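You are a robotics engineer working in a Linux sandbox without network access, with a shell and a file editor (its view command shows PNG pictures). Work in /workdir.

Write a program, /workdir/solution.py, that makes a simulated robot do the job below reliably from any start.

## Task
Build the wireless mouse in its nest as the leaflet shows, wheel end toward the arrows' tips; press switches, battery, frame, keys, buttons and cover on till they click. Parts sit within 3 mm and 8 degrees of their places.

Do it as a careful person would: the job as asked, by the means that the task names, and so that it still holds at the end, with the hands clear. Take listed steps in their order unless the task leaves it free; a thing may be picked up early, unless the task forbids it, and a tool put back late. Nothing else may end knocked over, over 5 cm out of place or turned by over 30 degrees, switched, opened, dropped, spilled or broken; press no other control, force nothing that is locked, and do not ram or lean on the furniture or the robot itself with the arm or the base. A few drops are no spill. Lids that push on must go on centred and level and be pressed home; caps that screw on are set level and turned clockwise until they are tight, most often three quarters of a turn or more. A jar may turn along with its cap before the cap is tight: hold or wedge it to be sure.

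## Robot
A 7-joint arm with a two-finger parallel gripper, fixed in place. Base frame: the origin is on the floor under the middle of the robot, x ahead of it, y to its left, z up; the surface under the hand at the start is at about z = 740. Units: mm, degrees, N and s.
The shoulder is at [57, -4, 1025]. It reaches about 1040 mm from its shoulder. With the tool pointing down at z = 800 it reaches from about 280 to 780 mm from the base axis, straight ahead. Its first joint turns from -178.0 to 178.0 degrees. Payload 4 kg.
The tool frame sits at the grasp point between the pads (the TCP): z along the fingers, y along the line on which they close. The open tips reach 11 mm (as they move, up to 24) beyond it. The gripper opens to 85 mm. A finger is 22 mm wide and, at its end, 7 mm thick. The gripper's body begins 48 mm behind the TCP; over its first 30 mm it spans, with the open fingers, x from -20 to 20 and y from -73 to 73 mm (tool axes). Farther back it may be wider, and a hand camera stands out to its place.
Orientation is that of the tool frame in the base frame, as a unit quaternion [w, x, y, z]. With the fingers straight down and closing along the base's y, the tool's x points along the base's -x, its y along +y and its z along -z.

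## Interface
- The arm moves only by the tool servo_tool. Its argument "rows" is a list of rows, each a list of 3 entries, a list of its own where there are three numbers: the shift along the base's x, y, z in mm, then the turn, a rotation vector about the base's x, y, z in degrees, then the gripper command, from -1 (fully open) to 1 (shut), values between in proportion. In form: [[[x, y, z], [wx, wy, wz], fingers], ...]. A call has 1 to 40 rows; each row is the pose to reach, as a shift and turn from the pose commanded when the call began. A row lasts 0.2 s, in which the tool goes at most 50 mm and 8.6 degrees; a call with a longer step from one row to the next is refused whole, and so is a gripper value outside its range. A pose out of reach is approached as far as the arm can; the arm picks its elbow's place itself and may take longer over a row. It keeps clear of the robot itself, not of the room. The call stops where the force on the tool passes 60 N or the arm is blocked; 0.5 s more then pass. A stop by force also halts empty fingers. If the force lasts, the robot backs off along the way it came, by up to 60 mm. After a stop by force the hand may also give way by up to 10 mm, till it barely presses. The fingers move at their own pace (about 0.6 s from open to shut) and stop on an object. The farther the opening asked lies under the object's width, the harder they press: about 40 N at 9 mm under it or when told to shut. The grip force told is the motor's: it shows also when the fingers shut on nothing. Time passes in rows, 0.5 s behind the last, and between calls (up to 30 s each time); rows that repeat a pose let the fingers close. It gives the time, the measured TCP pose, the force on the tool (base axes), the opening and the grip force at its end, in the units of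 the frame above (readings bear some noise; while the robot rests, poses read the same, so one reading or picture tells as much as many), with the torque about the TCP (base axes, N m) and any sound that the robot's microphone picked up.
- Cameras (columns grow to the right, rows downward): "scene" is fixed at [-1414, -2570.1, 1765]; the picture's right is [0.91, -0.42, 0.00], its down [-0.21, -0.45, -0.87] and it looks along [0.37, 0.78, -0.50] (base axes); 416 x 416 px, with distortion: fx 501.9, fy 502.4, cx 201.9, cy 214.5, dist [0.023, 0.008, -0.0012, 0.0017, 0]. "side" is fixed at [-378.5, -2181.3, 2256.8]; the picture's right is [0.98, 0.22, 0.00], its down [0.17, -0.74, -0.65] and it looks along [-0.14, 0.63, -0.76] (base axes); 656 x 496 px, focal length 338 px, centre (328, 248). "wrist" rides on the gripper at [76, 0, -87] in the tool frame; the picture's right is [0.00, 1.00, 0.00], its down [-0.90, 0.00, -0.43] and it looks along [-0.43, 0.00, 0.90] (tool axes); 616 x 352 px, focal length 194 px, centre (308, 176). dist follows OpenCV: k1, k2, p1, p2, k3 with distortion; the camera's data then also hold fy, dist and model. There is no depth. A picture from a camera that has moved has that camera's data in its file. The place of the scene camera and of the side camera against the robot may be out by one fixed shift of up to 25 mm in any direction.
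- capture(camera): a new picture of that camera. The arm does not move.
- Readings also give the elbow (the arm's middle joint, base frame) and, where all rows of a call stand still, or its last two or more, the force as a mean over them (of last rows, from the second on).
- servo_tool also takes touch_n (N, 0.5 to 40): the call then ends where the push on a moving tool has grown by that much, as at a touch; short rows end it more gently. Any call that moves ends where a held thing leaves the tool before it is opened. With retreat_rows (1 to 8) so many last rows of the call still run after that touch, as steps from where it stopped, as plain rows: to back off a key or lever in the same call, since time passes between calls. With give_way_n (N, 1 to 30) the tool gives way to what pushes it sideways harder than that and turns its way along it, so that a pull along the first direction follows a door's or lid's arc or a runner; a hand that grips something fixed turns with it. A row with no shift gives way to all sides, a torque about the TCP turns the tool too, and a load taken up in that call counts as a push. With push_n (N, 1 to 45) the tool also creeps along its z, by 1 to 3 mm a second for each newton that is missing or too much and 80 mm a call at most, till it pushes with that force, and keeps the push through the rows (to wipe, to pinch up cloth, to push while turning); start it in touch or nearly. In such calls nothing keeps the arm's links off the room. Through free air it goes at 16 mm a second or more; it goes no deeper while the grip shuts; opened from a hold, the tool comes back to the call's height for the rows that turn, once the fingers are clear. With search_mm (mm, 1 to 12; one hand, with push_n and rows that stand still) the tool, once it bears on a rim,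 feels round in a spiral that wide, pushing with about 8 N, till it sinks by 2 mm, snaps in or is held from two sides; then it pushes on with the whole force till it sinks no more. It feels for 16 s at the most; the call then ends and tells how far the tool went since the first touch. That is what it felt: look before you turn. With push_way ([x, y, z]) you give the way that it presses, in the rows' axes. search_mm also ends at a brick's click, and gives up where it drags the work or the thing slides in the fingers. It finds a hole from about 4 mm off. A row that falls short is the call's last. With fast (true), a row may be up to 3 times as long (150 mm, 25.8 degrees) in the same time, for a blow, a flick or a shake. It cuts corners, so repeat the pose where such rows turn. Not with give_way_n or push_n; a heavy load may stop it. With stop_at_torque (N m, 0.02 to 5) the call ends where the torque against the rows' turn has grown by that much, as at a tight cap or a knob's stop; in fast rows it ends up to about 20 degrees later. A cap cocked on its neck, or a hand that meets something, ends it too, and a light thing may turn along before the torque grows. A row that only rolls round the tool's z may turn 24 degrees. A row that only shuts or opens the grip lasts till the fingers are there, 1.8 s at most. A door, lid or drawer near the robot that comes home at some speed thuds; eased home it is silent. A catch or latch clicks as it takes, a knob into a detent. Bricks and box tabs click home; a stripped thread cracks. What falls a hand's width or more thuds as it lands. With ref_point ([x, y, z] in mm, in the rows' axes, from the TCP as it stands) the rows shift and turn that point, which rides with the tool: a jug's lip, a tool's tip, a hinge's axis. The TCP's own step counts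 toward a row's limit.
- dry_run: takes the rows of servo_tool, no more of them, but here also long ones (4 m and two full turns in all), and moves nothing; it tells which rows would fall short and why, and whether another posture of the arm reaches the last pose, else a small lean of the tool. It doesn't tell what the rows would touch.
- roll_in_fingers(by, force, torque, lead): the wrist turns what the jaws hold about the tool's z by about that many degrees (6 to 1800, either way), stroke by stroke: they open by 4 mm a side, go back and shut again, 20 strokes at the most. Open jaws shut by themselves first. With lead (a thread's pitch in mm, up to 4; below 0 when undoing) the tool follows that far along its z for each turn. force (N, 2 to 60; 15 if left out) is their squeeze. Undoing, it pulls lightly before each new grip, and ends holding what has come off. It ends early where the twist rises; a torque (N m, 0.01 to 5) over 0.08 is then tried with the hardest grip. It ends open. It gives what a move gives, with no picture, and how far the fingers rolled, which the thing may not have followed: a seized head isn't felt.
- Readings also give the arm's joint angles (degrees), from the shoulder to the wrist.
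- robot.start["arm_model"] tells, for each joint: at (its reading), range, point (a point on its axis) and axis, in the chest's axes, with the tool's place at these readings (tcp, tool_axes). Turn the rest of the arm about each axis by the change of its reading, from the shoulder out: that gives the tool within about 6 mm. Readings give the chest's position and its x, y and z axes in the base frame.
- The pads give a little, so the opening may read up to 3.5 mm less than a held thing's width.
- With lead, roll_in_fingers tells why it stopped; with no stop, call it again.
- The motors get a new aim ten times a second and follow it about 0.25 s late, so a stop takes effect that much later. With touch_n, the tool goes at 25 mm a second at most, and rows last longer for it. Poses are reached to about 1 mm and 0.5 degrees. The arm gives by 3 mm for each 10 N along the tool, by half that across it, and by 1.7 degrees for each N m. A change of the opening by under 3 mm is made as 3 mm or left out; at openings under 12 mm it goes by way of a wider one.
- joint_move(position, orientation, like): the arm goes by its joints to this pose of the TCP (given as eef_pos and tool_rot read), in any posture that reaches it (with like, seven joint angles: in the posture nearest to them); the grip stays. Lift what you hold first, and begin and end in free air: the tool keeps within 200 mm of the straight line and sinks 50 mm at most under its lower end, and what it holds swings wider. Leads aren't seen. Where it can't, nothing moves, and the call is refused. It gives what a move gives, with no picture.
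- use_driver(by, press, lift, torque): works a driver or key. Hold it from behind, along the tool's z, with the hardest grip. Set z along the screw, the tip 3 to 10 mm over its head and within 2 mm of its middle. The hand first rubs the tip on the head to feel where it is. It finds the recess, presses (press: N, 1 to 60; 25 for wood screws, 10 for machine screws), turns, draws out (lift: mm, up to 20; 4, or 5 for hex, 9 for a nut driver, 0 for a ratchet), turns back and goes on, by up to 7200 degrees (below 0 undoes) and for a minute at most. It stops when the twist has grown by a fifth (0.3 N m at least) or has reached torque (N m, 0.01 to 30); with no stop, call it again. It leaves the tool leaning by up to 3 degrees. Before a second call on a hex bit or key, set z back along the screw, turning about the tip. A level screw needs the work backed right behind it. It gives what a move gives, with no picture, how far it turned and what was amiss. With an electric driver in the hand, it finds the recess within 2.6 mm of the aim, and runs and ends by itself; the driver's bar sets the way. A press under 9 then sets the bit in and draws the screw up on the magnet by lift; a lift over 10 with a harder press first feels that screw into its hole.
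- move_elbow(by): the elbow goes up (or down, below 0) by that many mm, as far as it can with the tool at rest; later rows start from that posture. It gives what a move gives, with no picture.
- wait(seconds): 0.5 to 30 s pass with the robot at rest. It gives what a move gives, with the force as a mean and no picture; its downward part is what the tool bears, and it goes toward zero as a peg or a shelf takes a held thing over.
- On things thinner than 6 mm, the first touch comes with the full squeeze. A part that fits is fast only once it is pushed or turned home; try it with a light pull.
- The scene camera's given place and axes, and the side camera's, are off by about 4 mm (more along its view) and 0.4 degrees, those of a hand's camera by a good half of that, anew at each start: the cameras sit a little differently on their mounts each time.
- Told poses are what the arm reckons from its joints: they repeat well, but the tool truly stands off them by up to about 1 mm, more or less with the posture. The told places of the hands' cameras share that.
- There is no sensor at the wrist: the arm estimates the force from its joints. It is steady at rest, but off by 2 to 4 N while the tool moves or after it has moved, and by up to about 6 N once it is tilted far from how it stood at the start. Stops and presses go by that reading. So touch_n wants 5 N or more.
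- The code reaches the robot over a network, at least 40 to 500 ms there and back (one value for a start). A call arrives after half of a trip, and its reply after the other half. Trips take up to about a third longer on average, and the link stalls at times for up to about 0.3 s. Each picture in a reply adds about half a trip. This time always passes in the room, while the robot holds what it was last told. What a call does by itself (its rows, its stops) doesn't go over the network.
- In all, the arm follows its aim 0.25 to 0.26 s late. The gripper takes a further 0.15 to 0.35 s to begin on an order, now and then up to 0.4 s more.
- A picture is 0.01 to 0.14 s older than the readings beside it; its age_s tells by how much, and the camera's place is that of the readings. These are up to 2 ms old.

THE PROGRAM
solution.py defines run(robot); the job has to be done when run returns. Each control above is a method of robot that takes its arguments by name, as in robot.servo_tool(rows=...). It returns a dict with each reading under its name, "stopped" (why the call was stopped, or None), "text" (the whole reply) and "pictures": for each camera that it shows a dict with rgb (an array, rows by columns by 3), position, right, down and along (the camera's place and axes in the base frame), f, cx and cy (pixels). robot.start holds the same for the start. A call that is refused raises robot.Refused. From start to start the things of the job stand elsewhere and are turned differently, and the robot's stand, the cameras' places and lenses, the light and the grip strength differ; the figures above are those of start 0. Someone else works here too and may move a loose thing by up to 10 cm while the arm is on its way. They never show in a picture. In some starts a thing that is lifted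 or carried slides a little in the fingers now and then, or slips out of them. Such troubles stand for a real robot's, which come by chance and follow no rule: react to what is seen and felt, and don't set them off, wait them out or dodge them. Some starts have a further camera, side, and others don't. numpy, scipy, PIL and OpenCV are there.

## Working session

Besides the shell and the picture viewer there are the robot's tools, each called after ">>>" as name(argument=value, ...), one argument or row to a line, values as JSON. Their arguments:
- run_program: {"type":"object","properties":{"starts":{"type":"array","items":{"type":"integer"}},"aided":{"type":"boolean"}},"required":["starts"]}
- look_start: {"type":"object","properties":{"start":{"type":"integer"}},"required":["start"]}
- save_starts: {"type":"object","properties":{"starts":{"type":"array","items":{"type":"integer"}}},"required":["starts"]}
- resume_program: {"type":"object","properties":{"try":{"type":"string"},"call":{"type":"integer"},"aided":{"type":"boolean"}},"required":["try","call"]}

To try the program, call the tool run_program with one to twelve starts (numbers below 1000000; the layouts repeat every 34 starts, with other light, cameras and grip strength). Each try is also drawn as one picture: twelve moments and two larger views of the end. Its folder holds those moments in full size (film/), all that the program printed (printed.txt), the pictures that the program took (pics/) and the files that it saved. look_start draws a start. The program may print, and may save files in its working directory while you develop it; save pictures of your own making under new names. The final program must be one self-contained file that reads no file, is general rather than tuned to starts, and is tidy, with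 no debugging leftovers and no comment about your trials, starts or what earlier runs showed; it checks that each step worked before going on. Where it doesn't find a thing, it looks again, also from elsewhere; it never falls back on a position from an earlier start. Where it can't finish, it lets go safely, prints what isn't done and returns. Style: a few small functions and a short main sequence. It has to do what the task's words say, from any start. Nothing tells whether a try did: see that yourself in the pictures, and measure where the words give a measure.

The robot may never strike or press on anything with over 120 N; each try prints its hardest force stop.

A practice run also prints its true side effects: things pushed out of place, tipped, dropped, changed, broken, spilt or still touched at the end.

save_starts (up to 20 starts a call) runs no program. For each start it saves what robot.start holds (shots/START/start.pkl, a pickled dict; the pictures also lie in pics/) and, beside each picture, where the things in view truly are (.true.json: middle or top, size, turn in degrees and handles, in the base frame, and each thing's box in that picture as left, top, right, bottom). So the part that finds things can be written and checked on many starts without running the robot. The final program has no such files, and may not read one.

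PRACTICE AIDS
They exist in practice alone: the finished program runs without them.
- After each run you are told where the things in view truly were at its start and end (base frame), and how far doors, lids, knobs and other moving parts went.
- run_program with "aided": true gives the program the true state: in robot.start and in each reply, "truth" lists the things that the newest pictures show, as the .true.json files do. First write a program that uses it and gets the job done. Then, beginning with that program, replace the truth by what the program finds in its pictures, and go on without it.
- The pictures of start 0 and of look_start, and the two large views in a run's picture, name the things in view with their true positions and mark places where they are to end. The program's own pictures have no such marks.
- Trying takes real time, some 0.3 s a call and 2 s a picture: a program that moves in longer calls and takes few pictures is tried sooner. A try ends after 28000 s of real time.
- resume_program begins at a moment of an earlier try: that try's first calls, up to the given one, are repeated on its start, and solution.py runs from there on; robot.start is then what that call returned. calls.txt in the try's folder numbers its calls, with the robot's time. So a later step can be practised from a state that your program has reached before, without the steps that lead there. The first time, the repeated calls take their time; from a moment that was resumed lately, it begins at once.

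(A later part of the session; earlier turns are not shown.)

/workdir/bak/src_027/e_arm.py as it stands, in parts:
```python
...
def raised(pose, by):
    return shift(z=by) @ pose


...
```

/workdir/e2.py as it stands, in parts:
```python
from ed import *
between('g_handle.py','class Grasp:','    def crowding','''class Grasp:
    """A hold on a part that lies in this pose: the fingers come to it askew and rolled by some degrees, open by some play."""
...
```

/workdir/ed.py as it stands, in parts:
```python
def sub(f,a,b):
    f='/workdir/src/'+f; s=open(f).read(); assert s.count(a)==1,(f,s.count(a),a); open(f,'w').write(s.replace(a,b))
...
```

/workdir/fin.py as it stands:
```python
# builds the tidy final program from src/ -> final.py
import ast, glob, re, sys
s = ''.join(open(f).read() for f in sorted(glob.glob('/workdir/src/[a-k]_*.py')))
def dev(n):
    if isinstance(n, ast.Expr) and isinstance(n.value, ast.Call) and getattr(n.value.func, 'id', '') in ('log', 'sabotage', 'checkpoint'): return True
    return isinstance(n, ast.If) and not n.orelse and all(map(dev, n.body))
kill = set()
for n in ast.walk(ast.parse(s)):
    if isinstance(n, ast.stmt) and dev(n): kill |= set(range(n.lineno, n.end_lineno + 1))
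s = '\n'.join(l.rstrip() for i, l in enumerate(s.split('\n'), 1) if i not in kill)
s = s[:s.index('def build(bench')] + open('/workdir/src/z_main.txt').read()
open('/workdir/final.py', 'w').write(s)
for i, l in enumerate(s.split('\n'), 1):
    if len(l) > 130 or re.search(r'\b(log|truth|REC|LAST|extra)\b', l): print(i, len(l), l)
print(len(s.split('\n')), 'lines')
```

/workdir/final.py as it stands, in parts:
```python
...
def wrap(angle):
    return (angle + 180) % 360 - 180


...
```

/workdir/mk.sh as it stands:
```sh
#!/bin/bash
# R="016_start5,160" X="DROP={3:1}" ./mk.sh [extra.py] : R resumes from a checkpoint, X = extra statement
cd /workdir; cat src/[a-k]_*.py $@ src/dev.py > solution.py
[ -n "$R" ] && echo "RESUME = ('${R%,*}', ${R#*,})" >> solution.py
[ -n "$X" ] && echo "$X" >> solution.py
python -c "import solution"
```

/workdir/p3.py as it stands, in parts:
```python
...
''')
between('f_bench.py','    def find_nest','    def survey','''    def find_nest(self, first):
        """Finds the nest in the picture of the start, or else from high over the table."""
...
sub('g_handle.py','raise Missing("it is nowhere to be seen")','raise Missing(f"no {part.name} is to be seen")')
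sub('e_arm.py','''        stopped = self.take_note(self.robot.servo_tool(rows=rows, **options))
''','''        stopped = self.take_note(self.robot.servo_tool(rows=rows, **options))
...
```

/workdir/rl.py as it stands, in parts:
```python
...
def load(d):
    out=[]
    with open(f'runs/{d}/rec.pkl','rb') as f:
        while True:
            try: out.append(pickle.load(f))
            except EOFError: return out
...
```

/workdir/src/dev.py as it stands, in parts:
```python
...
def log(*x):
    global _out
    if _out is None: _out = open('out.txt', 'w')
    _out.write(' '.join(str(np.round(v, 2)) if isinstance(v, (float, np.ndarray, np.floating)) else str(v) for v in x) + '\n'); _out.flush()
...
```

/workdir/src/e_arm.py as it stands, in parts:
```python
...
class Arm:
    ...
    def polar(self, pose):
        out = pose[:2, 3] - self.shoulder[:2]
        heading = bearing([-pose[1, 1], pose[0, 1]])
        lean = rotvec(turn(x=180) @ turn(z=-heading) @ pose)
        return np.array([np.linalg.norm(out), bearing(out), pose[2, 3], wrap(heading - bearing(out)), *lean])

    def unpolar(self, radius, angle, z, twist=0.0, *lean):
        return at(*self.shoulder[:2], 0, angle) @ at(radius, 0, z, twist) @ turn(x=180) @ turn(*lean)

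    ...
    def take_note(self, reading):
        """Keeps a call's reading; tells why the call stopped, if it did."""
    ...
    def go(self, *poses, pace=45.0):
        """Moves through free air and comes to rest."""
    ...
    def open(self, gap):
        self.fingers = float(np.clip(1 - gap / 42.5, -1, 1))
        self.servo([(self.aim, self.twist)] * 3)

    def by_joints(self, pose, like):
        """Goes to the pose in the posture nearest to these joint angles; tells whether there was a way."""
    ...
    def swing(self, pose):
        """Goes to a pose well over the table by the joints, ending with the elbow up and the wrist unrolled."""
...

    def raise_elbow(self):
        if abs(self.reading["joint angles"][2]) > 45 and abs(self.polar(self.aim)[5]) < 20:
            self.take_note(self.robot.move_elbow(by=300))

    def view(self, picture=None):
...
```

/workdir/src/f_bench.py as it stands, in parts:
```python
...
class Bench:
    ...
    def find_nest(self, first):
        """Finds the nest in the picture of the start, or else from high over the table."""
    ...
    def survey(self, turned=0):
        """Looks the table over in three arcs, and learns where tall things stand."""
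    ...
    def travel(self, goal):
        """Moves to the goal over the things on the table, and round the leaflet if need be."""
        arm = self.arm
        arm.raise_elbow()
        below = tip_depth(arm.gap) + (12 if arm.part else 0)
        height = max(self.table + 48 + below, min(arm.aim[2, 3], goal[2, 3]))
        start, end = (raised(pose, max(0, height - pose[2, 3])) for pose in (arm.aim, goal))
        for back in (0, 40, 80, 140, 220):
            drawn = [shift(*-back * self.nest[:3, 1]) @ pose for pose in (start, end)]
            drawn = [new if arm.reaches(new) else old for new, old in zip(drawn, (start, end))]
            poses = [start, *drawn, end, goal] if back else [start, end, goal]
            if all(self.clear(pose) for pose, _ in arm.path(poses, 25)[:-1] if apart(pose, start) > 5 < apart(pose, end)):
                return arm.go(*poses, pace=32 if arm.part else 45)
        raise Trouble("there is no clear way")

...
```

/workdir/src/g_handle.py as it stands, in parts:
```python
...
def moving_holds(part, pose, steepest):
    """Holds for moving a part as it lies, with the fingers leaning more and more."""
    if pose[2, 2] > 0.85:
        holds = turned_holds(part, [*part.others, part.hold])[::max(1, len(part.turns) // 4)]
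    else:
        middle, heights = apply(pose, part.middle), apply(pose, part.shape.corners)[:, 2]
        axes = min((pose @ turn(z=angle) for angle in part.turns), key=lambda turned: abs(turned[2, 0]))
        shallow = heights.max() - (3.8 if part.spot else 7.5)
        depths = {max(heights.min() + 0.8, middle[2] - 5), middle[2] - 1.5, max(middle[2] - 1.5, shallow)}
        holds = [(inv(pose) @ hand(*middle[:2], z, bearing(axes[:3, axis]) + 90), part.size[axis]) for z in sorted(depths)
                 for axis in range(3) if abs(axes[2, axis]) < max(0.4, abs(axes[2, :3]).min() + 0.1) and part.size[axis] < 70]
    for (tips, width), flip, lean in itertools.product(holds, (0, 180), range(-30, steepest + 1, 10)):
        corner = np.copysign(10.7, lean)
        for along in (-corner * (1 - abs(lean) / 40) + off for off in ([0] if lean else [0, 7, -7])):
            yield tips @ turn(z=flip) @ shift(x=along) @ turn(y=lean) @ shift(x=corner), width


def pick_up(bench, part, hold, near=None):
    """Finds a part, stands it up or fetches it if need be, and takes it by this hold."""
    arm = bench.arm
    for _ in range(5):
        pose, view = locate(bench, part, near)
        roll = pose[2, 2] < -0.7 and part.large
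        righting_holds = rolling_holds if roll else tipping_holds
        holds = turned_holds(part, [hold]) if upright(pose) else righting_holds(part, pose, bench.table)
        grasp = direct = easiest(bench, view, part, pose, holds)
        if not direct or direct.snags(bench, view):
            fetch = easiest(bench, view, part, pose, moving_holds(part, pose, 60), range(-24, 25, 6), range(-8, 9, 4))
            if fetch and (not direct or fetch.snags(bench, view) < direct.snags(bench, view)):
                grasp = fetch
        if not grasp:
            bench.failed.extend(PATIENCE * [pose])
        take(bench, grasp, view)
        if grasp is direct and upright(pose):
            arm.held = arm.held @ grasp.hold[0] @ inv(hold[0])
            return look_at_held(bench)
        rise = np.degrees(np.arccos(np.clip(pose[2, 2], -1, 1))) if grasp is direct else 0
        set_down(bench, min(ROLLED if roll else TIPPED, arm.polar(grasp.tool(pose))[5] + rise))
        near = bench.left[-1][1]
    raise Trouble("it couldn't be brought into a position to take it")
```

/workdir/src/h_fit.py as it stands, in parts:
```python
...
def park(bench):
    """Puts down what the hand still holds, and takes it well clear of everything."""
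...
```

```bash
cd /workdir && python - <<'E'
import pickle, numpy as np, glob
from scipy.spatial.transform import Rotation
for d in sorted(glob.glob('runs/04[2-4]_*')):
    try: f=open(d+'/rec.pkl','rb')
    except: continue
    R=[]
    try:
        while 1:
            n,k,o=pickle.load(f)
            if 'joint angles' in o and n!='capture':
                z=Rotation.from_quat(np.roll(o['tool_rot'],-1)).as_matrix()[:,2]
                R.append(o['joint angles']+[np.degrees(np.arccos(-z[2]))])
    except EOFError: pass
    R=np.array(R); u=R[R[:,7]<20]
    print(d,len(R),'max|j5| upright',abs(u[:,4]).max(),'n>100',(abs(u[:,4])>100).sum(),'min j6',u[:,5].min(),'max|j3|',abs(u[:,2]).max(), 'max|j7|',abs(R[:,6]).max())
E
df -h /workdir | tail -1; du -sh runs
```

```text
runs/042_start26 906 max|j5| upright 51.6 n>100 0 min j6 26.1 max|j3| 56.3 max|j7| 160.3
runs/042_start36 922 max|j5| upright 49.6 n>100 0 min j6 25.0 max|j3| 54.9 max|j7| 171.4
runs/042_start41 1108 max|j5| upright 47.6 n>100 0 min j6 23.3 max|j3| 55.5 max|j7| 171.3
runs/042_start49 82 max|j5| upright 52.3 n>100 0 min j6 32.9 max|j3| 59.9 max|j7| 164.5
runs/042_start52 1190 max|j5| upright 55.5 n>100 0 min j6 1.9 max|j3| 61.4 max|j7| 172.1
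runs/042_start57 110 max|j5| upright 48.7 n>100 0 min j6 38.2 max|j3| 54.2 max|j7| 160.6
runs/043_start68 1091 max|j5| upright 47.4 n>100 0 min j6 23.5 max|j3| 59.5 max|j7| 158.2
runs/043_start69 474 max|j5| upright 45.2 n>100 0 min j6 18.9 max|j3| 50.9 max|j7| 161.8
runs/043_start71 568 max|j5| upright 45.5 n>100 0 min j6 23.6 max|j3| 48.0 max|j7| 166.0
runs/043_start72 558 max|j5| upright 48.2 n>100 0 min j6 28.2 max|j3| 53.7 max|j7| 162.0
runs/043_start73 528 max|j5| upright 52.6 n>100 0 min j6 17.1 max|j3| 76.8 max|j7| 164.0
runs/043_start74 535 max|j5| upright 48.2 n>100 0 min j6 27.2 max|j3| 51.0 max|j7| 161.9
runs/043_start75 559 max|j5| upright 49.1 n>100 0 min j6 26.3 max|j3| 52.6 max|j7| 171.2
runs/043_start78 551 max|j5| upright 40.1 n>100 0 min j6 22.7 max|j3| 45.0 max|j7| 153.7
runs/043_start79 588 max|j5| upright 51.4 n>100 0 min j6 24.3 max|j3| 56.2 max|j7| 167.7
runs/043_start81 522 max|j5| upright 48.1 n>100 0 min j6 26.2 max|j3| 57.1 max|j7| 164.6
runs/043_start82 502 max|j5| upright 46.0 n>100 0 min j6 16.9 max|j3| 51.5 max|j7| 162.5
runs/043_start83 511 max|j5| upright 51.3 n>100 0 min j6 13.0 max|j3| 58.4 max|j7| 164.8
runs/044_start102 84 max|j5| upright 50.0 n>100 0 min j6 37.1 max|j3| 57.2 max|j7| 166.2
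runs/044_start105 73 max|j5| upright 49.0 n>100 0 min j6 40.3 max|j3| 54.6 max|j7| 174.4
runs/044_start120 74 max|j5| upright 34.8 n>100 0 min j6 40.6 max|j3| 38.7 max|j7| 173.7
runs/044_start68 89 max|j5| upright 46.0 n>100 0 min j6 36.9 max|j3| 50.8 max|j7| 157.9
runs/044_start71 63 max|j5| upright 43.8 n>100 0 min j6 35.7 max|j3| 47.6 max|j7| 165.9
runs/044_start86 77 max|j5| upright 31.1 n>100 0 min j6 40.8 max|j3| 39.9 max|j7| 173.7
/dev/vda        252G   24G   58G  30% /
23G	runs<stdin>:12: RuntimeWarning: invalid value encountered in arccos
```

```bash
cd /workdir && cat ed.py && python - <<'E'
from ed import *
sub('g_handle.py', "range(-24, 25, 6), range(-8, 9, 4))", "range(-24, 25, 6), (-5, -3, 0, 3, 5))")
sub('g_handle.py', "-corner * (1 - abs(lean) / 40) + off", "-corner * max(1 - abs(lean) / 40, -0.15) + off")
sub('e_arm.py', '''    def raise_elbow(self):
        if abs(self.reading["joint angles"][2]) > 45 and abs(self.polar(self.aim)[5]) < 20:
            self.take_note(self.robot.move_elbow(by=300))
''', '''    def unwind(self, height):
        """With the fingers upright: rolls a flipped wrist back, high over the table, or raises a sunken elbow."""
        joints, (_, angle, z, _, _, lean, _) = self.reading["joint angles"], self.polar(self.aim)
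        if abs(lean) < 20 and abs(joints[4]) > 100:
            self.go(raised(self.aim, max(0, height - 120 - z)), self.unpolar(430, angle, height))
            self.swing(self.unpolar(430, angle, height))
        elif abs(lean) < 20 and abs(joints[2]) > 45:
            self.take_note(self.robot.move_elbow(by=300))
''')
sub('f_bench.py', "        arm.raise_elbow()\n", "        arm.unwind(self.table + 250)\n")
E
grep -n "raise_elbow" src/*.py; cat src/x_far.py
cat > src/x_unw.py <<'E'
def build(bench, first=0):
    arm = bench.arm
    bench.find_nest(True); bench.survey(0)
    for angle, twist in ((-10, -140), (15, 100)):
        pose = arm.unpolar(470, angle, bench.table + 150, twist)
        arm.go(pose); j = arm.reading["joint angles"]; log('before', j)
        ok = arm.by_joints(pose, [j[0], j[1], j[2], j[3], 170, -j[5], wrap(j[6] + 180)]); log('flipped', ok, arm.reading["joint angles"])
        arm.go(raised(pose, -70))
        bench.travel(arm.unpolar(520, angle + 10, bench.table + 80, 60)); log('after', arm.reading["joint angles"])
    park(bench)
E
./mk.sh src/x_unw.py
```

```text
def sub(f,a,b):
    f='/workdir/src/'+f; s=open(f).read(); assert s.count(a)==1,(f,s.count(a),a); open(f,'w').write(s.replace(a,b))
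def between(f,a,b,new):
    f='/workdir/src/'+f; s=open(f).read(); i=s.index(a); j=s.index(b,i) if b else len(s); open(f,'w').write(s[:i]+new+s[j:])
def build(bench, first=0):
    prepare(bench); checkpoint(bench, 0)
    global finds
    far = [(m, s) for m, s in bench.sightings if np.hypot(m[0] - 60, m[1]) > 700 and apply(inv(bench.nest), m)[1] > 120 and abs(apply(inv(bench.nest), m)[0]) < 330]
    for m, s in far:
        for part in kinds(s):
            log('==', part.name, 'call', REC.n, apply(inv(bench.nest), m))
            found = examine(bench, part, m)
            if not found: continue
            near = m; bench.failed = []
            for attempt in range(4):
                try:
                    pick_up(bench, part, part.hold, near); put_back(bench); log('  NOTE OK'); break
                except Trouble as t:
                    log('  TROUBLE', REC.n, t); withdraw(bench)
                except Missing as t:
                    log('  TROUBLE', REC.n, t); break
            break
    park(bench)
```

>>> run_program(
  starts=[83],
  aided=true,
)

```text
start 83: the program ran to its end; ended at 71 s after 36 calls; force stops 0; side effects: none; picture: runs/046_start83/film.png
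truly, at the start (base frame, mm): mouse bottom middle [500.0, 136.0, 749.0], turned -90.0 degrees; sensor lens middle [381.0, 320.0, 746.0], turned 10.0 degrees; mouse board middle [576.0, 261.0, 757.0], turned -55.0 degrees; brass weight middle [480.0, -74.0, 747.0], turned -63.0 degrees; brass weight middle [541.0, -325.0, 747.0], turned 140.0 degrees; brass weight middle [438.0, -240.0, 747.0], turned 102.0 degrees; micro switch middle [416.0, 191.0, 743.0], turned 75.0 degrees; battery pack middle [412.0, -173.0, 746.0], turned -66.0 degrees; mouse frame middle [353.0, 80.0, 748.0], turned -72.0 degrees; speed key middle [462.0, -173.0, 743.0], turned -141.0 degrees; speed key middle [698.0, -248.0, 743.0], turned -46.0 degrees; left mouse button middle [442.0, -341.0, 748.0], turned 84.0 degrees; right mouse button middle [305.0, -149.0, 748.0], turned 102.0 degrees; palm cover middle [570.0, -120.0, 748.0], turned -162.0 degrees; board rest middle [570.0, 257.0, 746.0], turned -55.0 degrees; mouse leaflet middle [787.0, 68.0, 873.0], turned -93.0 degrees
truly, at the end (base frame, mm): mouse bottom middle [500.0, 136.0, 749.0], turned -90.0 degrees; sensor lens middle [381.0, 320.0, 746.0], turned 10.0 degrees; mouse board middle [576.0, 261.0, 757.0], turned -55.0 degrees; scroll wheel middle [666.0, 349.0, 758.0], turned 20.0 degrees; brass weight middle [480.0, -74.0, 747.0], turned -63.0 degrees; brass weight middle [541.0, -325.0, 747.0], turned 140.0 degrees; brass weight middle [438.0, -240.0, 747.0], turned 102.0 degrees; micro switch middle [656.0, 168.0, 743.0], turned 54.0 degrees; micro switch middle [640.0, 125.0, 743.0], turned 31.0 degrees; micro switch middle [416.0, 191.0, 743.0], turned 75.0 degrees; battery pack middle [412.0, -173.0, 746.0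], turned -66.0 degrees; mouse frame middle [353.0, 80.0, 748.0], turned -72.0 degrees; speed key middle [462.0, -173.0, 743.0], turned -141.0 degrees; left mouse button middle [442.0, -341.0, 748.0], turned 84.0 degrees; right mouse button middle [305.0, -149.0, 748.0], turned 102.0 degrees; palm cover middle [570.0, -120.0, 748.0], turned -162.0 degrees
^^^^^^^^^^^^^^^^^^^^^^^^^^^^^^^^
  File "solution.py", line 581, in go
    raise Trouble("the arm fell short")
<run_path>.Trouble: the arm fell short
```

```bash
cd /workdir && cut -c1-260 runs/046_start83/out.txt
```

```text
before [15.4, 34.8, 39.7, 96.3, -25.2, 58.2, -117.1]
flipped True [12.4, 33.7, 34.5, 96.2, 157.9, -57.0, 59.6]
    servo [] [ 0.48  3.06 -1.68]  [-0.7, -0.5, -0.5] 85.0 [('out of reach, approached as far as the arm can', 'row 22 (row 22: joint 5, 7 at its end (1 is at the shoulder); short by 3.0 mm and 2.0 degrees)')]
    servo [] [ 2.65  2.59 -8.  ]  [-0.7, -0.5, -0.4] 85.0 [('out of reach, approached as far as the arm can', 'row 1 (row 1: joint 5, 7 at its end (1 is at the shoulder); short by 7.0 mm and 7.0 degrees)')]
    servo [] [ 3.15  3.79 -7.6 ]  [-1.4, -0.8, 0.0] 85.0 [('out of reach, approached as far as the arm can', 'row 1 (row 1: joint 5, 7 at its end (1 is at the shoulder); short by 5.0 mm and 4.0 degrees)')]
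Traceback (most recent call last):
  File "solution.py", line 1528, in run
    try: resumed() if RESUME else _run(REC)
                                  ~~~~^^^^^
  File "solution.py", line 1461, in run
    build(Bench(Arm(robot)))
    ~~~~~^^^^^^^^^^^^^^^^^^^
  File "solution.py", line 1470, in build
    bench.travel(arm.unpolar(520, angle + 10, bench.table + 80, 60)); log('after', arm.reading["joint angles"])
    ~~~~~~~~~~~~^^^^^^^^^^^^^^^^^^^^^^^^^^^^^^^^^^^^^^^^^^^^^^^^^^^^
  File "solution.py", line 784, in travel
    arm.unwind(self.table + 250)
    ~~~~~~~~~~^^^^^^^^^^^^^^^^^^
  File "solution.py", line 634, in unwind
    self.go(raised(self.aim, max(0, height - 120 - z)), self.unpolar(430, angle, height))
    ~~~~~~~^^^^^^^^^^^^^^^^^^^^^^^^^^^^^^^^^^^^^^^^^^^^^^^^^^^^^^^^^^^^^^^^^^^^^^^^^^^^^^
  File "solution.py", line 581, in go
    raise Trouble("the arm fell short")
<run_path>.Trouble: the arm fell short
```

```bash
cd /workdir && python - <<'E'
from ed import *
sub('e_arm.py', "joints, (_, angle, z, _, _, lean, _) =", "joints, (_, angle, z, twist, _, lean, _) =")
sub('e_arm.py', "self.unpolar(430, angle, height))\n            self.swing", "self.unpolar(430, angle, height, twist))\n            self.swing")
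E
./mk.sh src/x_unw.py
```

```text
(no output)
```

>>> run_program(
  starts=[83],
  aided=true,
)

```text
start 83: the program ran to its end; ended at 123 s after 46 calls; force stops 0; side effects: none; picture: runs/047_start83/film.png
truly, at the start (base frame, mm): mouse bottom middle [500.0, 136.0, 749.0], turned -90.0 degrees; sensor lens middle [381.0, 320.0, 746.0], turned 10.0 degrees; mouse board middle [576.0, 261.0, 757.0], turned -55.0 degrees; brass weight middle [480.0, -74.0, 747.0], turned -63.0 degrees; brass weight middle [541.0, -325.0, 747.0], turned 140.0 degrees; brass weight middle [438.0, -240.0, 747.0], turned 102.0 degrees; micro switch middle [416.0, 191.0, 743.0], turned 75.0 degrees; battery pack middle [412.0, -173.0, 746.0], turned -66.0 degrees; mouse frame middle [353.0, 80.0, 748.0], turned -72.0 degrees; speed key middle [462.0, -173.0, 743.0], turned -141.0 degrees; speed key middle [698.0, -248.0, 743.0], turned -46.0 degrees; left mouse button middle [442.0, -341.0, 748.0], turned 84.0 degrees; right mouse button middle [305.0, -149.0, 748.0], turned 102.0 degrees; palm cover middle [570.0, -120.0, 748.0], turned -162.0 degrees; board rest middle [570.0, 257.0, 746.0], turned -55.0 degrees; mouse leaflet middle [787.0, 68.0, 873.0], turned -93.0 degrees
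truly, at the end (base frame, mm): mouse bottom middle [500.0, 136.0, 749.0], turned -90.0 degrees; sensor lens middle [381.0, 320.0, 746.0], turned 10.0 degrees; mouse board middle [576.0, 261.0, 757.0], turned -55.0 degrees; brass weight middle [480.0, -74.0, 747.0], turned -63.0 degrees; brass weight middle [541.0, -325.0, 747.0], turned 140.0 degrees; brass weight middle [438.0, -240.0, 747.0], turned 102.0 degrees; micro switch middle [640.0, 125.0, 743.0], turned 31.0 degrees; micro switch middle [416.0, 191.0, 743.0], turned 75.0 degrees; battery pack middle [412.0, -173.0, 746.0], turned -66.0 degrees; mouse frame middle [353.0, 80.0, 748.0], turned -72.0 degrees; speed key middle [462.0, -173.0, 743.0], turned -141.0 degrees; speed key middle [698.0, -248.0, 743.0], turned -46.0 degrees; left mouse button middle [442.0, -341.0, 748.0], turned 84.0 degrees; palm cover middle [570.0, -120.0, 748.0], turned -162.0 degrees; board rest middle [570.0, 257.0, 746.0], turned -55.0 degrees; mouse leaflet middle [787.0, 68.0, 873.0], turned -93.0 degrees
```

```bash
cd /workdir && cut -c1-260 runs/047_start83/out.txt
```

```text
before [15.2, 34.8, 39.5, 96.2, -25.3, 58.3, -117.1]
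flipped True [12.1, 33.5, 34.1, 96.5, 158.1, -56.6, 59.4]
after [-8.4, 43.6, -14.1, 88.0, 12.8, 50.3, 49.7]
before [-5.0, 34.8, -31.2, 94.7, 21.1, 56.2, 81.4]
flipped True [22.1, 31.0, 10.8, 95.7, 173.1, -53.8, -73.5]
after [15.5, 43.9, -16.0, 87.8, 14.5, 50.8, 48.6]
```

```bash
cd /workdir && cp -r src bak/src_047 && python fin.py && cat src/b_shapes.py src/d_parts.py
```

```text
1440 lines


# ---------------------------------------------------------------- shapes

SIDES = (-1, 1)


def rect(x, y, width, length):
    return np.array([[-1, -1], [1, -1], [1, 1], [-1, 1]]) * [width / 2, length / 2] + [x, y]


def disc(x, y, radius, corners=16):
    angles = np.arange(corners) * 2 * np.pi / corners
    return np.c_[np.cos(angles), np.sin(angles)] * radius + [x, y]


def both_sides(half):
    half = np.array(half, float)
    return np.r_[half, half[::-1] * [-1, 1, 1][:half.shape[1]]]


def level(outline, *heights):
    """The outline's corners at each of these heights."""
    return np.vstack([np.c_[outline, np.full(len(outline), z)] for z in heights])


def box(x, y, width, length, foot, top):
    return level(rect(x, y, width, length), foot, top)


class Shape:
    """A thing as the camera sees it, made of convex solids and flat marks.

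    Sharp solids show all their edges and smooth ones their outline; hollow ones hide nothing, blocks only hide.
    Inner marks lie in the first smooth solid and show from below.
    """

    def __init__(self, sharp=(), smooth=(), hollow=(), blocks=(), marks=(), inner=()):
        self.corners = np.vstack([*sharp, *smooth, *hollow, *blocks, *marks])
        self.hulls = [ConvexHull(solid) for solid in [*sharp, *smooth, *blocks]]
        drawn = [*enumerate(self.hulls[:len(sharp) + len(smooth)]), *((-1, ConvexHull(solid)) for solid in hollow)]
        up = np.array([0.0, 0.0, 1.0])
        edges = [(a, b, up, -up, False, -1) for mark in marks for a, b in zip(mark, np.roll(mark, 1, 0))]
        edges += [(a, b, -up, -up, True, len(sharp)) for mark in inner for a, b in zip(mark, np.roll(mark, 1, 0))]
        for k, hull in drawn:
            for (face, j), other in np.ndenumerate(hull.neighbors):
                n1, n2 = hull.equations[[face, other], :3]
                if other > face and n1 @ n2 < 0.99999:
                    ends = hull.points[np.delete(hull.simplices[face], j)]
                    edges.append((*ends, n1, n2, 0 <= k < len(sharp) and n1 @ n2 < 0.7, k))
        samples = []
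        for a, b, *rest in edges:
            length = np.linalg.norm(b - a)
            count = int(length / 1.3) + 1
            samples += [(a + (b - a) * (i + 0.5) / count, (b - a) / length, *rest) for i in range(count)]
        self.points, self.ways, self.n1, self.n2, self.sharp, self.owner = map(np.array, zip(*samples))

    def hides(self, points, eye, owner=-1):
        """Which of these points are hidden from the eye by the shape."""
        rays = eye - points
        hidden = np.zeros(len(points), bool)
        for k, hull in enumerate(self.hulls):
            height = points @ hull.equations[:, :3].T + hull.equations[:, 3] + 0.02
            slope = rays @ hull.equations[:, :3].T + 1e-9
            enter = np.where(slope < 0, -height / slope, 0).max(1)
            leave = np.where(slope > 0, -height / slope, 1).min(1)
            hidden |= (leave > np.maximum(enter, 0)) & (owner != k)
        return hidden

    def edges(self, eye):
        """Points on the edges that show from the eye, and the edges' directions."""
        front1, front2 = (((eye - self.points) * n).sum(1) > 0 for n in (self.n1, self.n2))
        shown = np.flatnonzero((front1 != front2) | (front1 & self.sharp))
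        shown = shown[~self.hides(self.points[shown], eye, self.owner[shown])]
        return self.points[shown], self.ways[shown]


def tip_depth(gap):
    """How far the finger tips reach beyond the TCP at this opening."""
    return np.sqrt(57.15 ** 2 - (gap / 2 - 5.6) ** 2) - 32.75


def finger_shape(gap):
    """The gripper in the tool frame; its marks are the pads' edges that stand out against the table."""
    tip, half = tip_depth(gap), gap / 2
    pads = [box(0, s * (half + 3.5), 21.4, 7, tip - 37.5, tip) for s in SIDES]
    links = [box(0, s * (half + 11), 17, 8, tip - 45, tip - 8) for s in SIDES]
    knuckles = [box(0, s * (half + 34), 39, 70, -70, tip - 46) for s in SIDES]
    edges = np.array([[(-10.7, half, tip - 35), (-10.7, half, tip)], [(-10.7, half, tip), (10.7, half, tip)],
                      [(10.7, half + 7, tip - 8), (10.7, half + 7, tip - 2)]])
    return Shape(blocks=pads + links + knuckles + [box(0, 0, 42, 150, -70, -46)], marks=[*edges, *edges * [1, -1, 1]])


# ---------------------------------------------------------------- the parts (x right, y to the wheel end, z from the foot)

def inset(outline, by):
    sides = np.roll(outline, -1, 0) - outline
    inward = sides[:, ::-1] * [-1, 1] / np.linalg.norm(sides, axis=1)[:, None]
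    before = np.roll(inward, 1, 0)
    return outline + by * (inward + before) / (1 + (inward * before).sum(1))[:, None]


def grip(x, y, z, heading, width, lean=0.0):
    """A hold on a part: the pose of the middle of the finger tips, and the part's width there."""
    return hand(x, y, z, heading, lean), width


class Part:
    """signs: ranges of its blob's length, width, hue, vividness and brightness on the table.

    hold: the grip for fitting it; others: further grips, for moving it on the table.
    comes: the turn and the height at which it is laid out; falls: the turns by which it may lie besides.
    turns: the turns about z after which it is the same.
    spot: for a box with a white spot on its top, how far to the sides of the middle the spot has ended,
    and the turns after which the box differs by that spot alone.
    """

    def __init__(self, name, shape, signs, hold, others, comes=((), 0), falls=(), turns=(0,), spot=None):
        self.name, self.shape, self.signs = name, shape, np.reshape(signs, (-1, 5, 2))
        self.hold, self.others, self.turns, self.spot = hold, others, turns, spot
        self.size = np.ptp(shape.corners, axis=0)
        self.on_stand, self.large = comes[1] > 0, self.size.max() > 50
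        self.middle = shape.corners.min(0) + self.size / 2
        self.rests = [raised(self.resting(turn(*comes[0])), comes[1]), *(self.resting(turn(*angles)) for angles in falls)]

    def resting(self, pose):
        """The pose, shifted so that the part's middle is over the origin and its lowest corner at zero."""
        return shift(*-apply(pose, self.middle)[:2], -apply(pose, self.shape.corners)[:, 2].min()) @ pose

    def tints(self, view):
        """A mask of the pixels that have about the part's colour."""
        tint = np.moveaxis(view.tint - MAT[::2], -1, 0)
        low, high = self.signs[:, 2, 0].min() - 8, self.signs[:, 2, 1].max() + 8
        return (low < bearing(tint)) & (bearing(tint) < high) & (np.hypot(*tint) > 0.7 * self.signs[0, 3, 0])

    def resembles(self, signs):
        return ((self.signs[..., 0] <= signs) & (signs <= self.signs[..., 1])).all(1).any()


OUTLINE = both_sides([[7.6, -57], [16.6, -53], [23.6, -46.3], [27.7, -35.2], [29, -18.2], [28.65, 0], [27.9, 20],
                      [26.9, 37], [23.1, 47.4], [17.5, 54], [7.9, 56.3]])
NEST = Shape(marks=[level(rect(0, 0, 103.1, 154.9), 0)]
             + [level([[s * 41 - 6, 24], [s * 41 + 6, 24], [s * 41, 44.1]], 0) for s in SIDES])
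POCKETS = [(0, -3.7, 20.6, 14.8, 5.4), (0, -21.5, 36.6, 13.9, 7.1)] + [(x, -37.1, 10.8, 10.6, 7.3) for x in (-14, 0, 14)]
BOTTOM = Part(
    "bottom",
    Shape(hollow=[np.r_[level(OUTLINE, 0, 7), level(inset(OUTLINE, 2.5), 10.4)]],
          blocks=[level(inset(OUTLINE, 1), 0.5, 2)],
          sharp=[box(s * 16.45, 24.3, 2.3, 33.9, 2.4, 7.8) for s in SIDES] + [box(s * 8, 33.3, 5.5, 7.4, 2.4, 18) for s in SIDES],
          marks=[level(rect(x, y, w + 2.2, l + 2.2), top) for x, y, w, l, top in POCKETS]),
    [96, 125, 48, 66, 15, 40, 0.3, 0.55, 0, 0.76], grip(0, -5, 1.5, 90, 57.6), [grip(0, 33.3, 9, 0, 7.4)], falls=[(175,)])
LENS = Part(
    "lens", Shape(sharp=[box(0, 0, 19.9, 13.8, 0, 3.6), box(0, 0, 9.7, 7.4, 3.6, 12.5)]),
    [12, 29, 9, 23, 15, 40, 0.25, 0.55, 0.95, 3], grip(0, 0, 6.8, 0, 7.4),
    [grip(0, 0, 0.8, 0, 13.8), grip(0, 0, 0.8, 90, 19.9)], falls=[(110,), (0, 120), (180,)], turns=(0, 180))
BOARD = Part(
    "board",
    Shape(sharp=[box(-13.45, -5, 10.8, 13.8, 1.6, 9.2), box(14.55, -5, 6.9, 12, 1.6, 6.8)],
          smooth=[box(x, y, 8.25, 15.07, 1.6, 3.7) for x, y in ((-16.4, 17), (16.4, 17), (0, -5))],
          marks=[level(both_sides([[19.5, -27], [21, -25.5], [21, 26.8], [11.2, 26.8], [11.2, 3.4]]), 1.2),
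                 level(rect(0, -19, 12.4, 10), 1.6)] + [level(disc(s * 16.4, -21, 1.8, 8), 1.6) for s in SIDES]),
    [62, 84, 55, 72, 0, 22, 0.3, 0.6, 0.7, 3], grip(-17, -5, 5, 0, 13.8), 
    [grip(-13.45, -5, 4.5, 0, 13.8), grip(-13.45, -8, 4.5, 90, 10.8)], comes=((), 12), falls=[()])
SWITCH = Part(
    "switch", Shape(sharp=[box(0, 0, 5.9, 12.6, 0, 7)]),
    [6, 24, 5, 18, -6, 14, 0.6, 3, 0, 3], grip(0, 0, 2.6, 0, 12.6), [grip(0, 0, 1, 90, 5.9)],
    comes=((0, 90), 0), falls=[(), (90,)], turns=(0, 180), spot=(2.7, [(0, 180)]))
WHEEL = Part(
    "wheel",
    Shape(smooth=[apply(turn(y=90), level(disc(0, 0, radius, 24), -half, half)) for radius, half in ((12.9, 3.4), (1.5, 9))]),
    [[41, 60, 39, 53, -8, 22, 0.3, 0.65, 0.8, 1.8], [16, 38, 8, 32, -20, 25, 0.3, 0.7, 0.3, 3]],
    grip(0, 0, 4.5, 90, 6.8), [grip(0, 0, -2, 0, 25.8)],
    comes=((), 5.7), falls=[(), (0, 64)], turns=(0, 180))
WEIGHT = Part(
    "weight", Shape(sharp=[level(disc(0, 0, 4.8, 20), 0, 13.8)]),
    [8, 28, 8, 17, -70, -22, 0.3, 1, 0, 3], grip(3, 0, 8.7, 0, 9.8), [grip(0, 0, 4, 0, 9.8)],
    falls=[(0, 90)], turns=range(0, 360, 30))
BATTERY = Part(
    "battery", Shape(smooth=[box(0, 0, 35.2, 12.6, 0, 12.5)], marks=[level(rect(0, 0, 22.1, 8.1), 12.5)]),
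    [12, 50, 11, 32, 50, 100, 0.4, 1.3, 0, 3], grip(0, 0, 8.8, 90, 35.2), [grip(0, 0, 2, 0, 12.6)],
    falls=[(180,), (0, 90)], turns=(0, 180), spot=(5.3, [(90,), (180,), (270,)]))
HOLES = [both_sides([[12.5, -43.4], [15.7, -42.1], [16.9, -39], [16.9, -15.7], [15.7, -12.6], [12.5, -11.3]]),
         rect(0, 33.4, 9.3, 28.2)]
FRAME = Part(
    "frame",
    Shape(smooth=[level(OUTLINE, 0, 11.6), level(both_sides([[18.6, 51], [17.5, 54], [7.9, 56.3]]), 8.6, 15.4)],
          sharp=[box(0, 7.5, 10, 23.5, 11.6, 15)], marks=[level(hole, 11.6) for hole in HOLES],
          inner=[level(inset(OUTLINE, 2), 0), *(level(hole, 10.5) for hole in HOLES)]),
    [98, 128, 54, 70, 15, 40, 0.3, 0.55, 0.7, 1.4], grip(0, -3, 2, 90, 57.6), [grip(0, -50.2, 2, 0, 13.6)], falls=[(180,)])
KEY = Part(
    "key", Shape(sharp=[box(0, 0, 6.7, 8.6, 0, 15.1)]),
    [7, 27, 6, 20, -22, -6, 0.45, 1.6, 0, 3], grip(0, -5.5, 8, 90, 6.7), [grip(0, 0, 3, 0, 8.6)],
    comes=((0, 90), 0), falls=[(), (90,)], turns=(0, 180), spot=(2.7, [(0, 180)]))
BUTTON_TOP = np.array([[11.8, -27.8, 15.8], [10.3, -14.8, 15.3], [11.8, -0.6, 10], [11.5, 15, 6.5], [11.5, 27.8, 3],
                       [-4.2, 27.4, 3.8], [-7.3, 24.2, 3.4], [-9.7, 14.8, 3.1], [-10.6, -6.1, 3.9], [-11.45, -27.9, 5.2],
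                       [-0.4, -27.8, 12.3]])
LEFT, RIGHT = (Part(
    name, Shape(smooth=[np.r_[BUTTON_TOP, BUTTON_TOP * [1, 1, 0]] * [s, 1, 1]]),
    [49, 74, 18, 38, 12, 40, 0.3, 0.55, 1.3, 4], grip(0, 0, -0.9, 0, 55.6), [grip(0, -10, 0, 90, 22.6)],
    falls=[(-76, -143 * s), (0, 90 * s)])
    for name, s in (("left button", 1), ("right button", -1)))
COVER_RIM = both_sides([[7.55, -26.2], [16.3, -22.4], [22.8, -15.8], [27.5, -4], [29.1, 12.4], [28.6, 26.5]])
COVER_TOP = both_sides([[4, 26.2, 16.5], [12.2, 26.2, 14.9], [21.8, 26.2, 10.8], [4, 10, 16.6], [13, 10, 14.5],
                        [21, 10, 10.5], [4, -3, 14.5], [13, -3, 12.5], [7.2, -15.4, 11.5]])
COVER = Part(
    "cover", Shape(smooth=[np.r_[level(COVER_RIM, 0, 5.1), COVER_TOP]]),
    [49, 70, 45, 60, 15, 40, 0.3, 0.55, 1.2, 4], grip(0, 13, 0.8, 90, 58), [grip(0, 0, 0.8, 0, 52.7)], falls=[(171,), (-90,)])
PARTS = [BOTTOM, LENS, BOARD, SWITCH, WHEEL, WEIGHT, BATTERY, FRAME, KEY, LEFT, RIGHT, COVER]


def upright(pose):
    return pose[2, 2] > 0.95


ON_TABLE = [3, 3, 0.01, 0.01, 0.01, 8]     # how far a fit may shift and turn a part
ANYHOW = [3, 3, 3, 12, 12, 8]


def around(point, radius):
    """Points all about this one, on its level."""
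    grid = np.stack(np.meshgrid(*[np.arange(-radius, radius + 0.1, 1.5)] * 2, [0]), -1).reshape(-1, 3)
    return point + grid[np.linalg.norm(grid, axis=1) <= radius]


def search(part, rests, views, points, spread=ON_TABLE, weight=lambda pose: 1):
    """Tries the part in these rests, turned every way, at each of the points; gives the best pose, and how well it fits."""
    middle, guesses = points.mean(0), []
    for rest in rests:
        poses = [at(*middle, yaw) @ rest for yaw in np.linspace(0, 360, int(1.3 * part.size.max()) + 12, endpoint=False)]
        merits = np.array([sum(view.agreement(part.shape, pose, points - middle) for view in views) for pose in poses])
        best = merits.max(1)
        peaks = [k for k in np.argsort(-best) if best[k] >= np.take(best, [k - 1, k + 1], mode="wrap").max()]
        guesses += [(best[k], shift(*points[merits[k].argmax()] - middle) @ poses[k]) for k in peaks[:4]]
    guesses.sort(key=lambda guess: -guess[0])

    def explained(found):
        length = sum(len(part.shape.edges(apply(inv(found[0]), view.camera[:3, 3]))[0]) for view in views)
        return (found[1] - 0.15) * length ** 0.7 * weight(found[0])

    return max((fit(part.shape, pose, views, spread) for _, pose in guesses[:24]), key=explained)
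```

```bash
cd /workdir && cp final.py solution.py && python -c "import solution" && python -m pyflakes solution.py 2>&1 | head; cp final.py bak/final_a.py
```

```text
python3.13: No module named pyflakes
```

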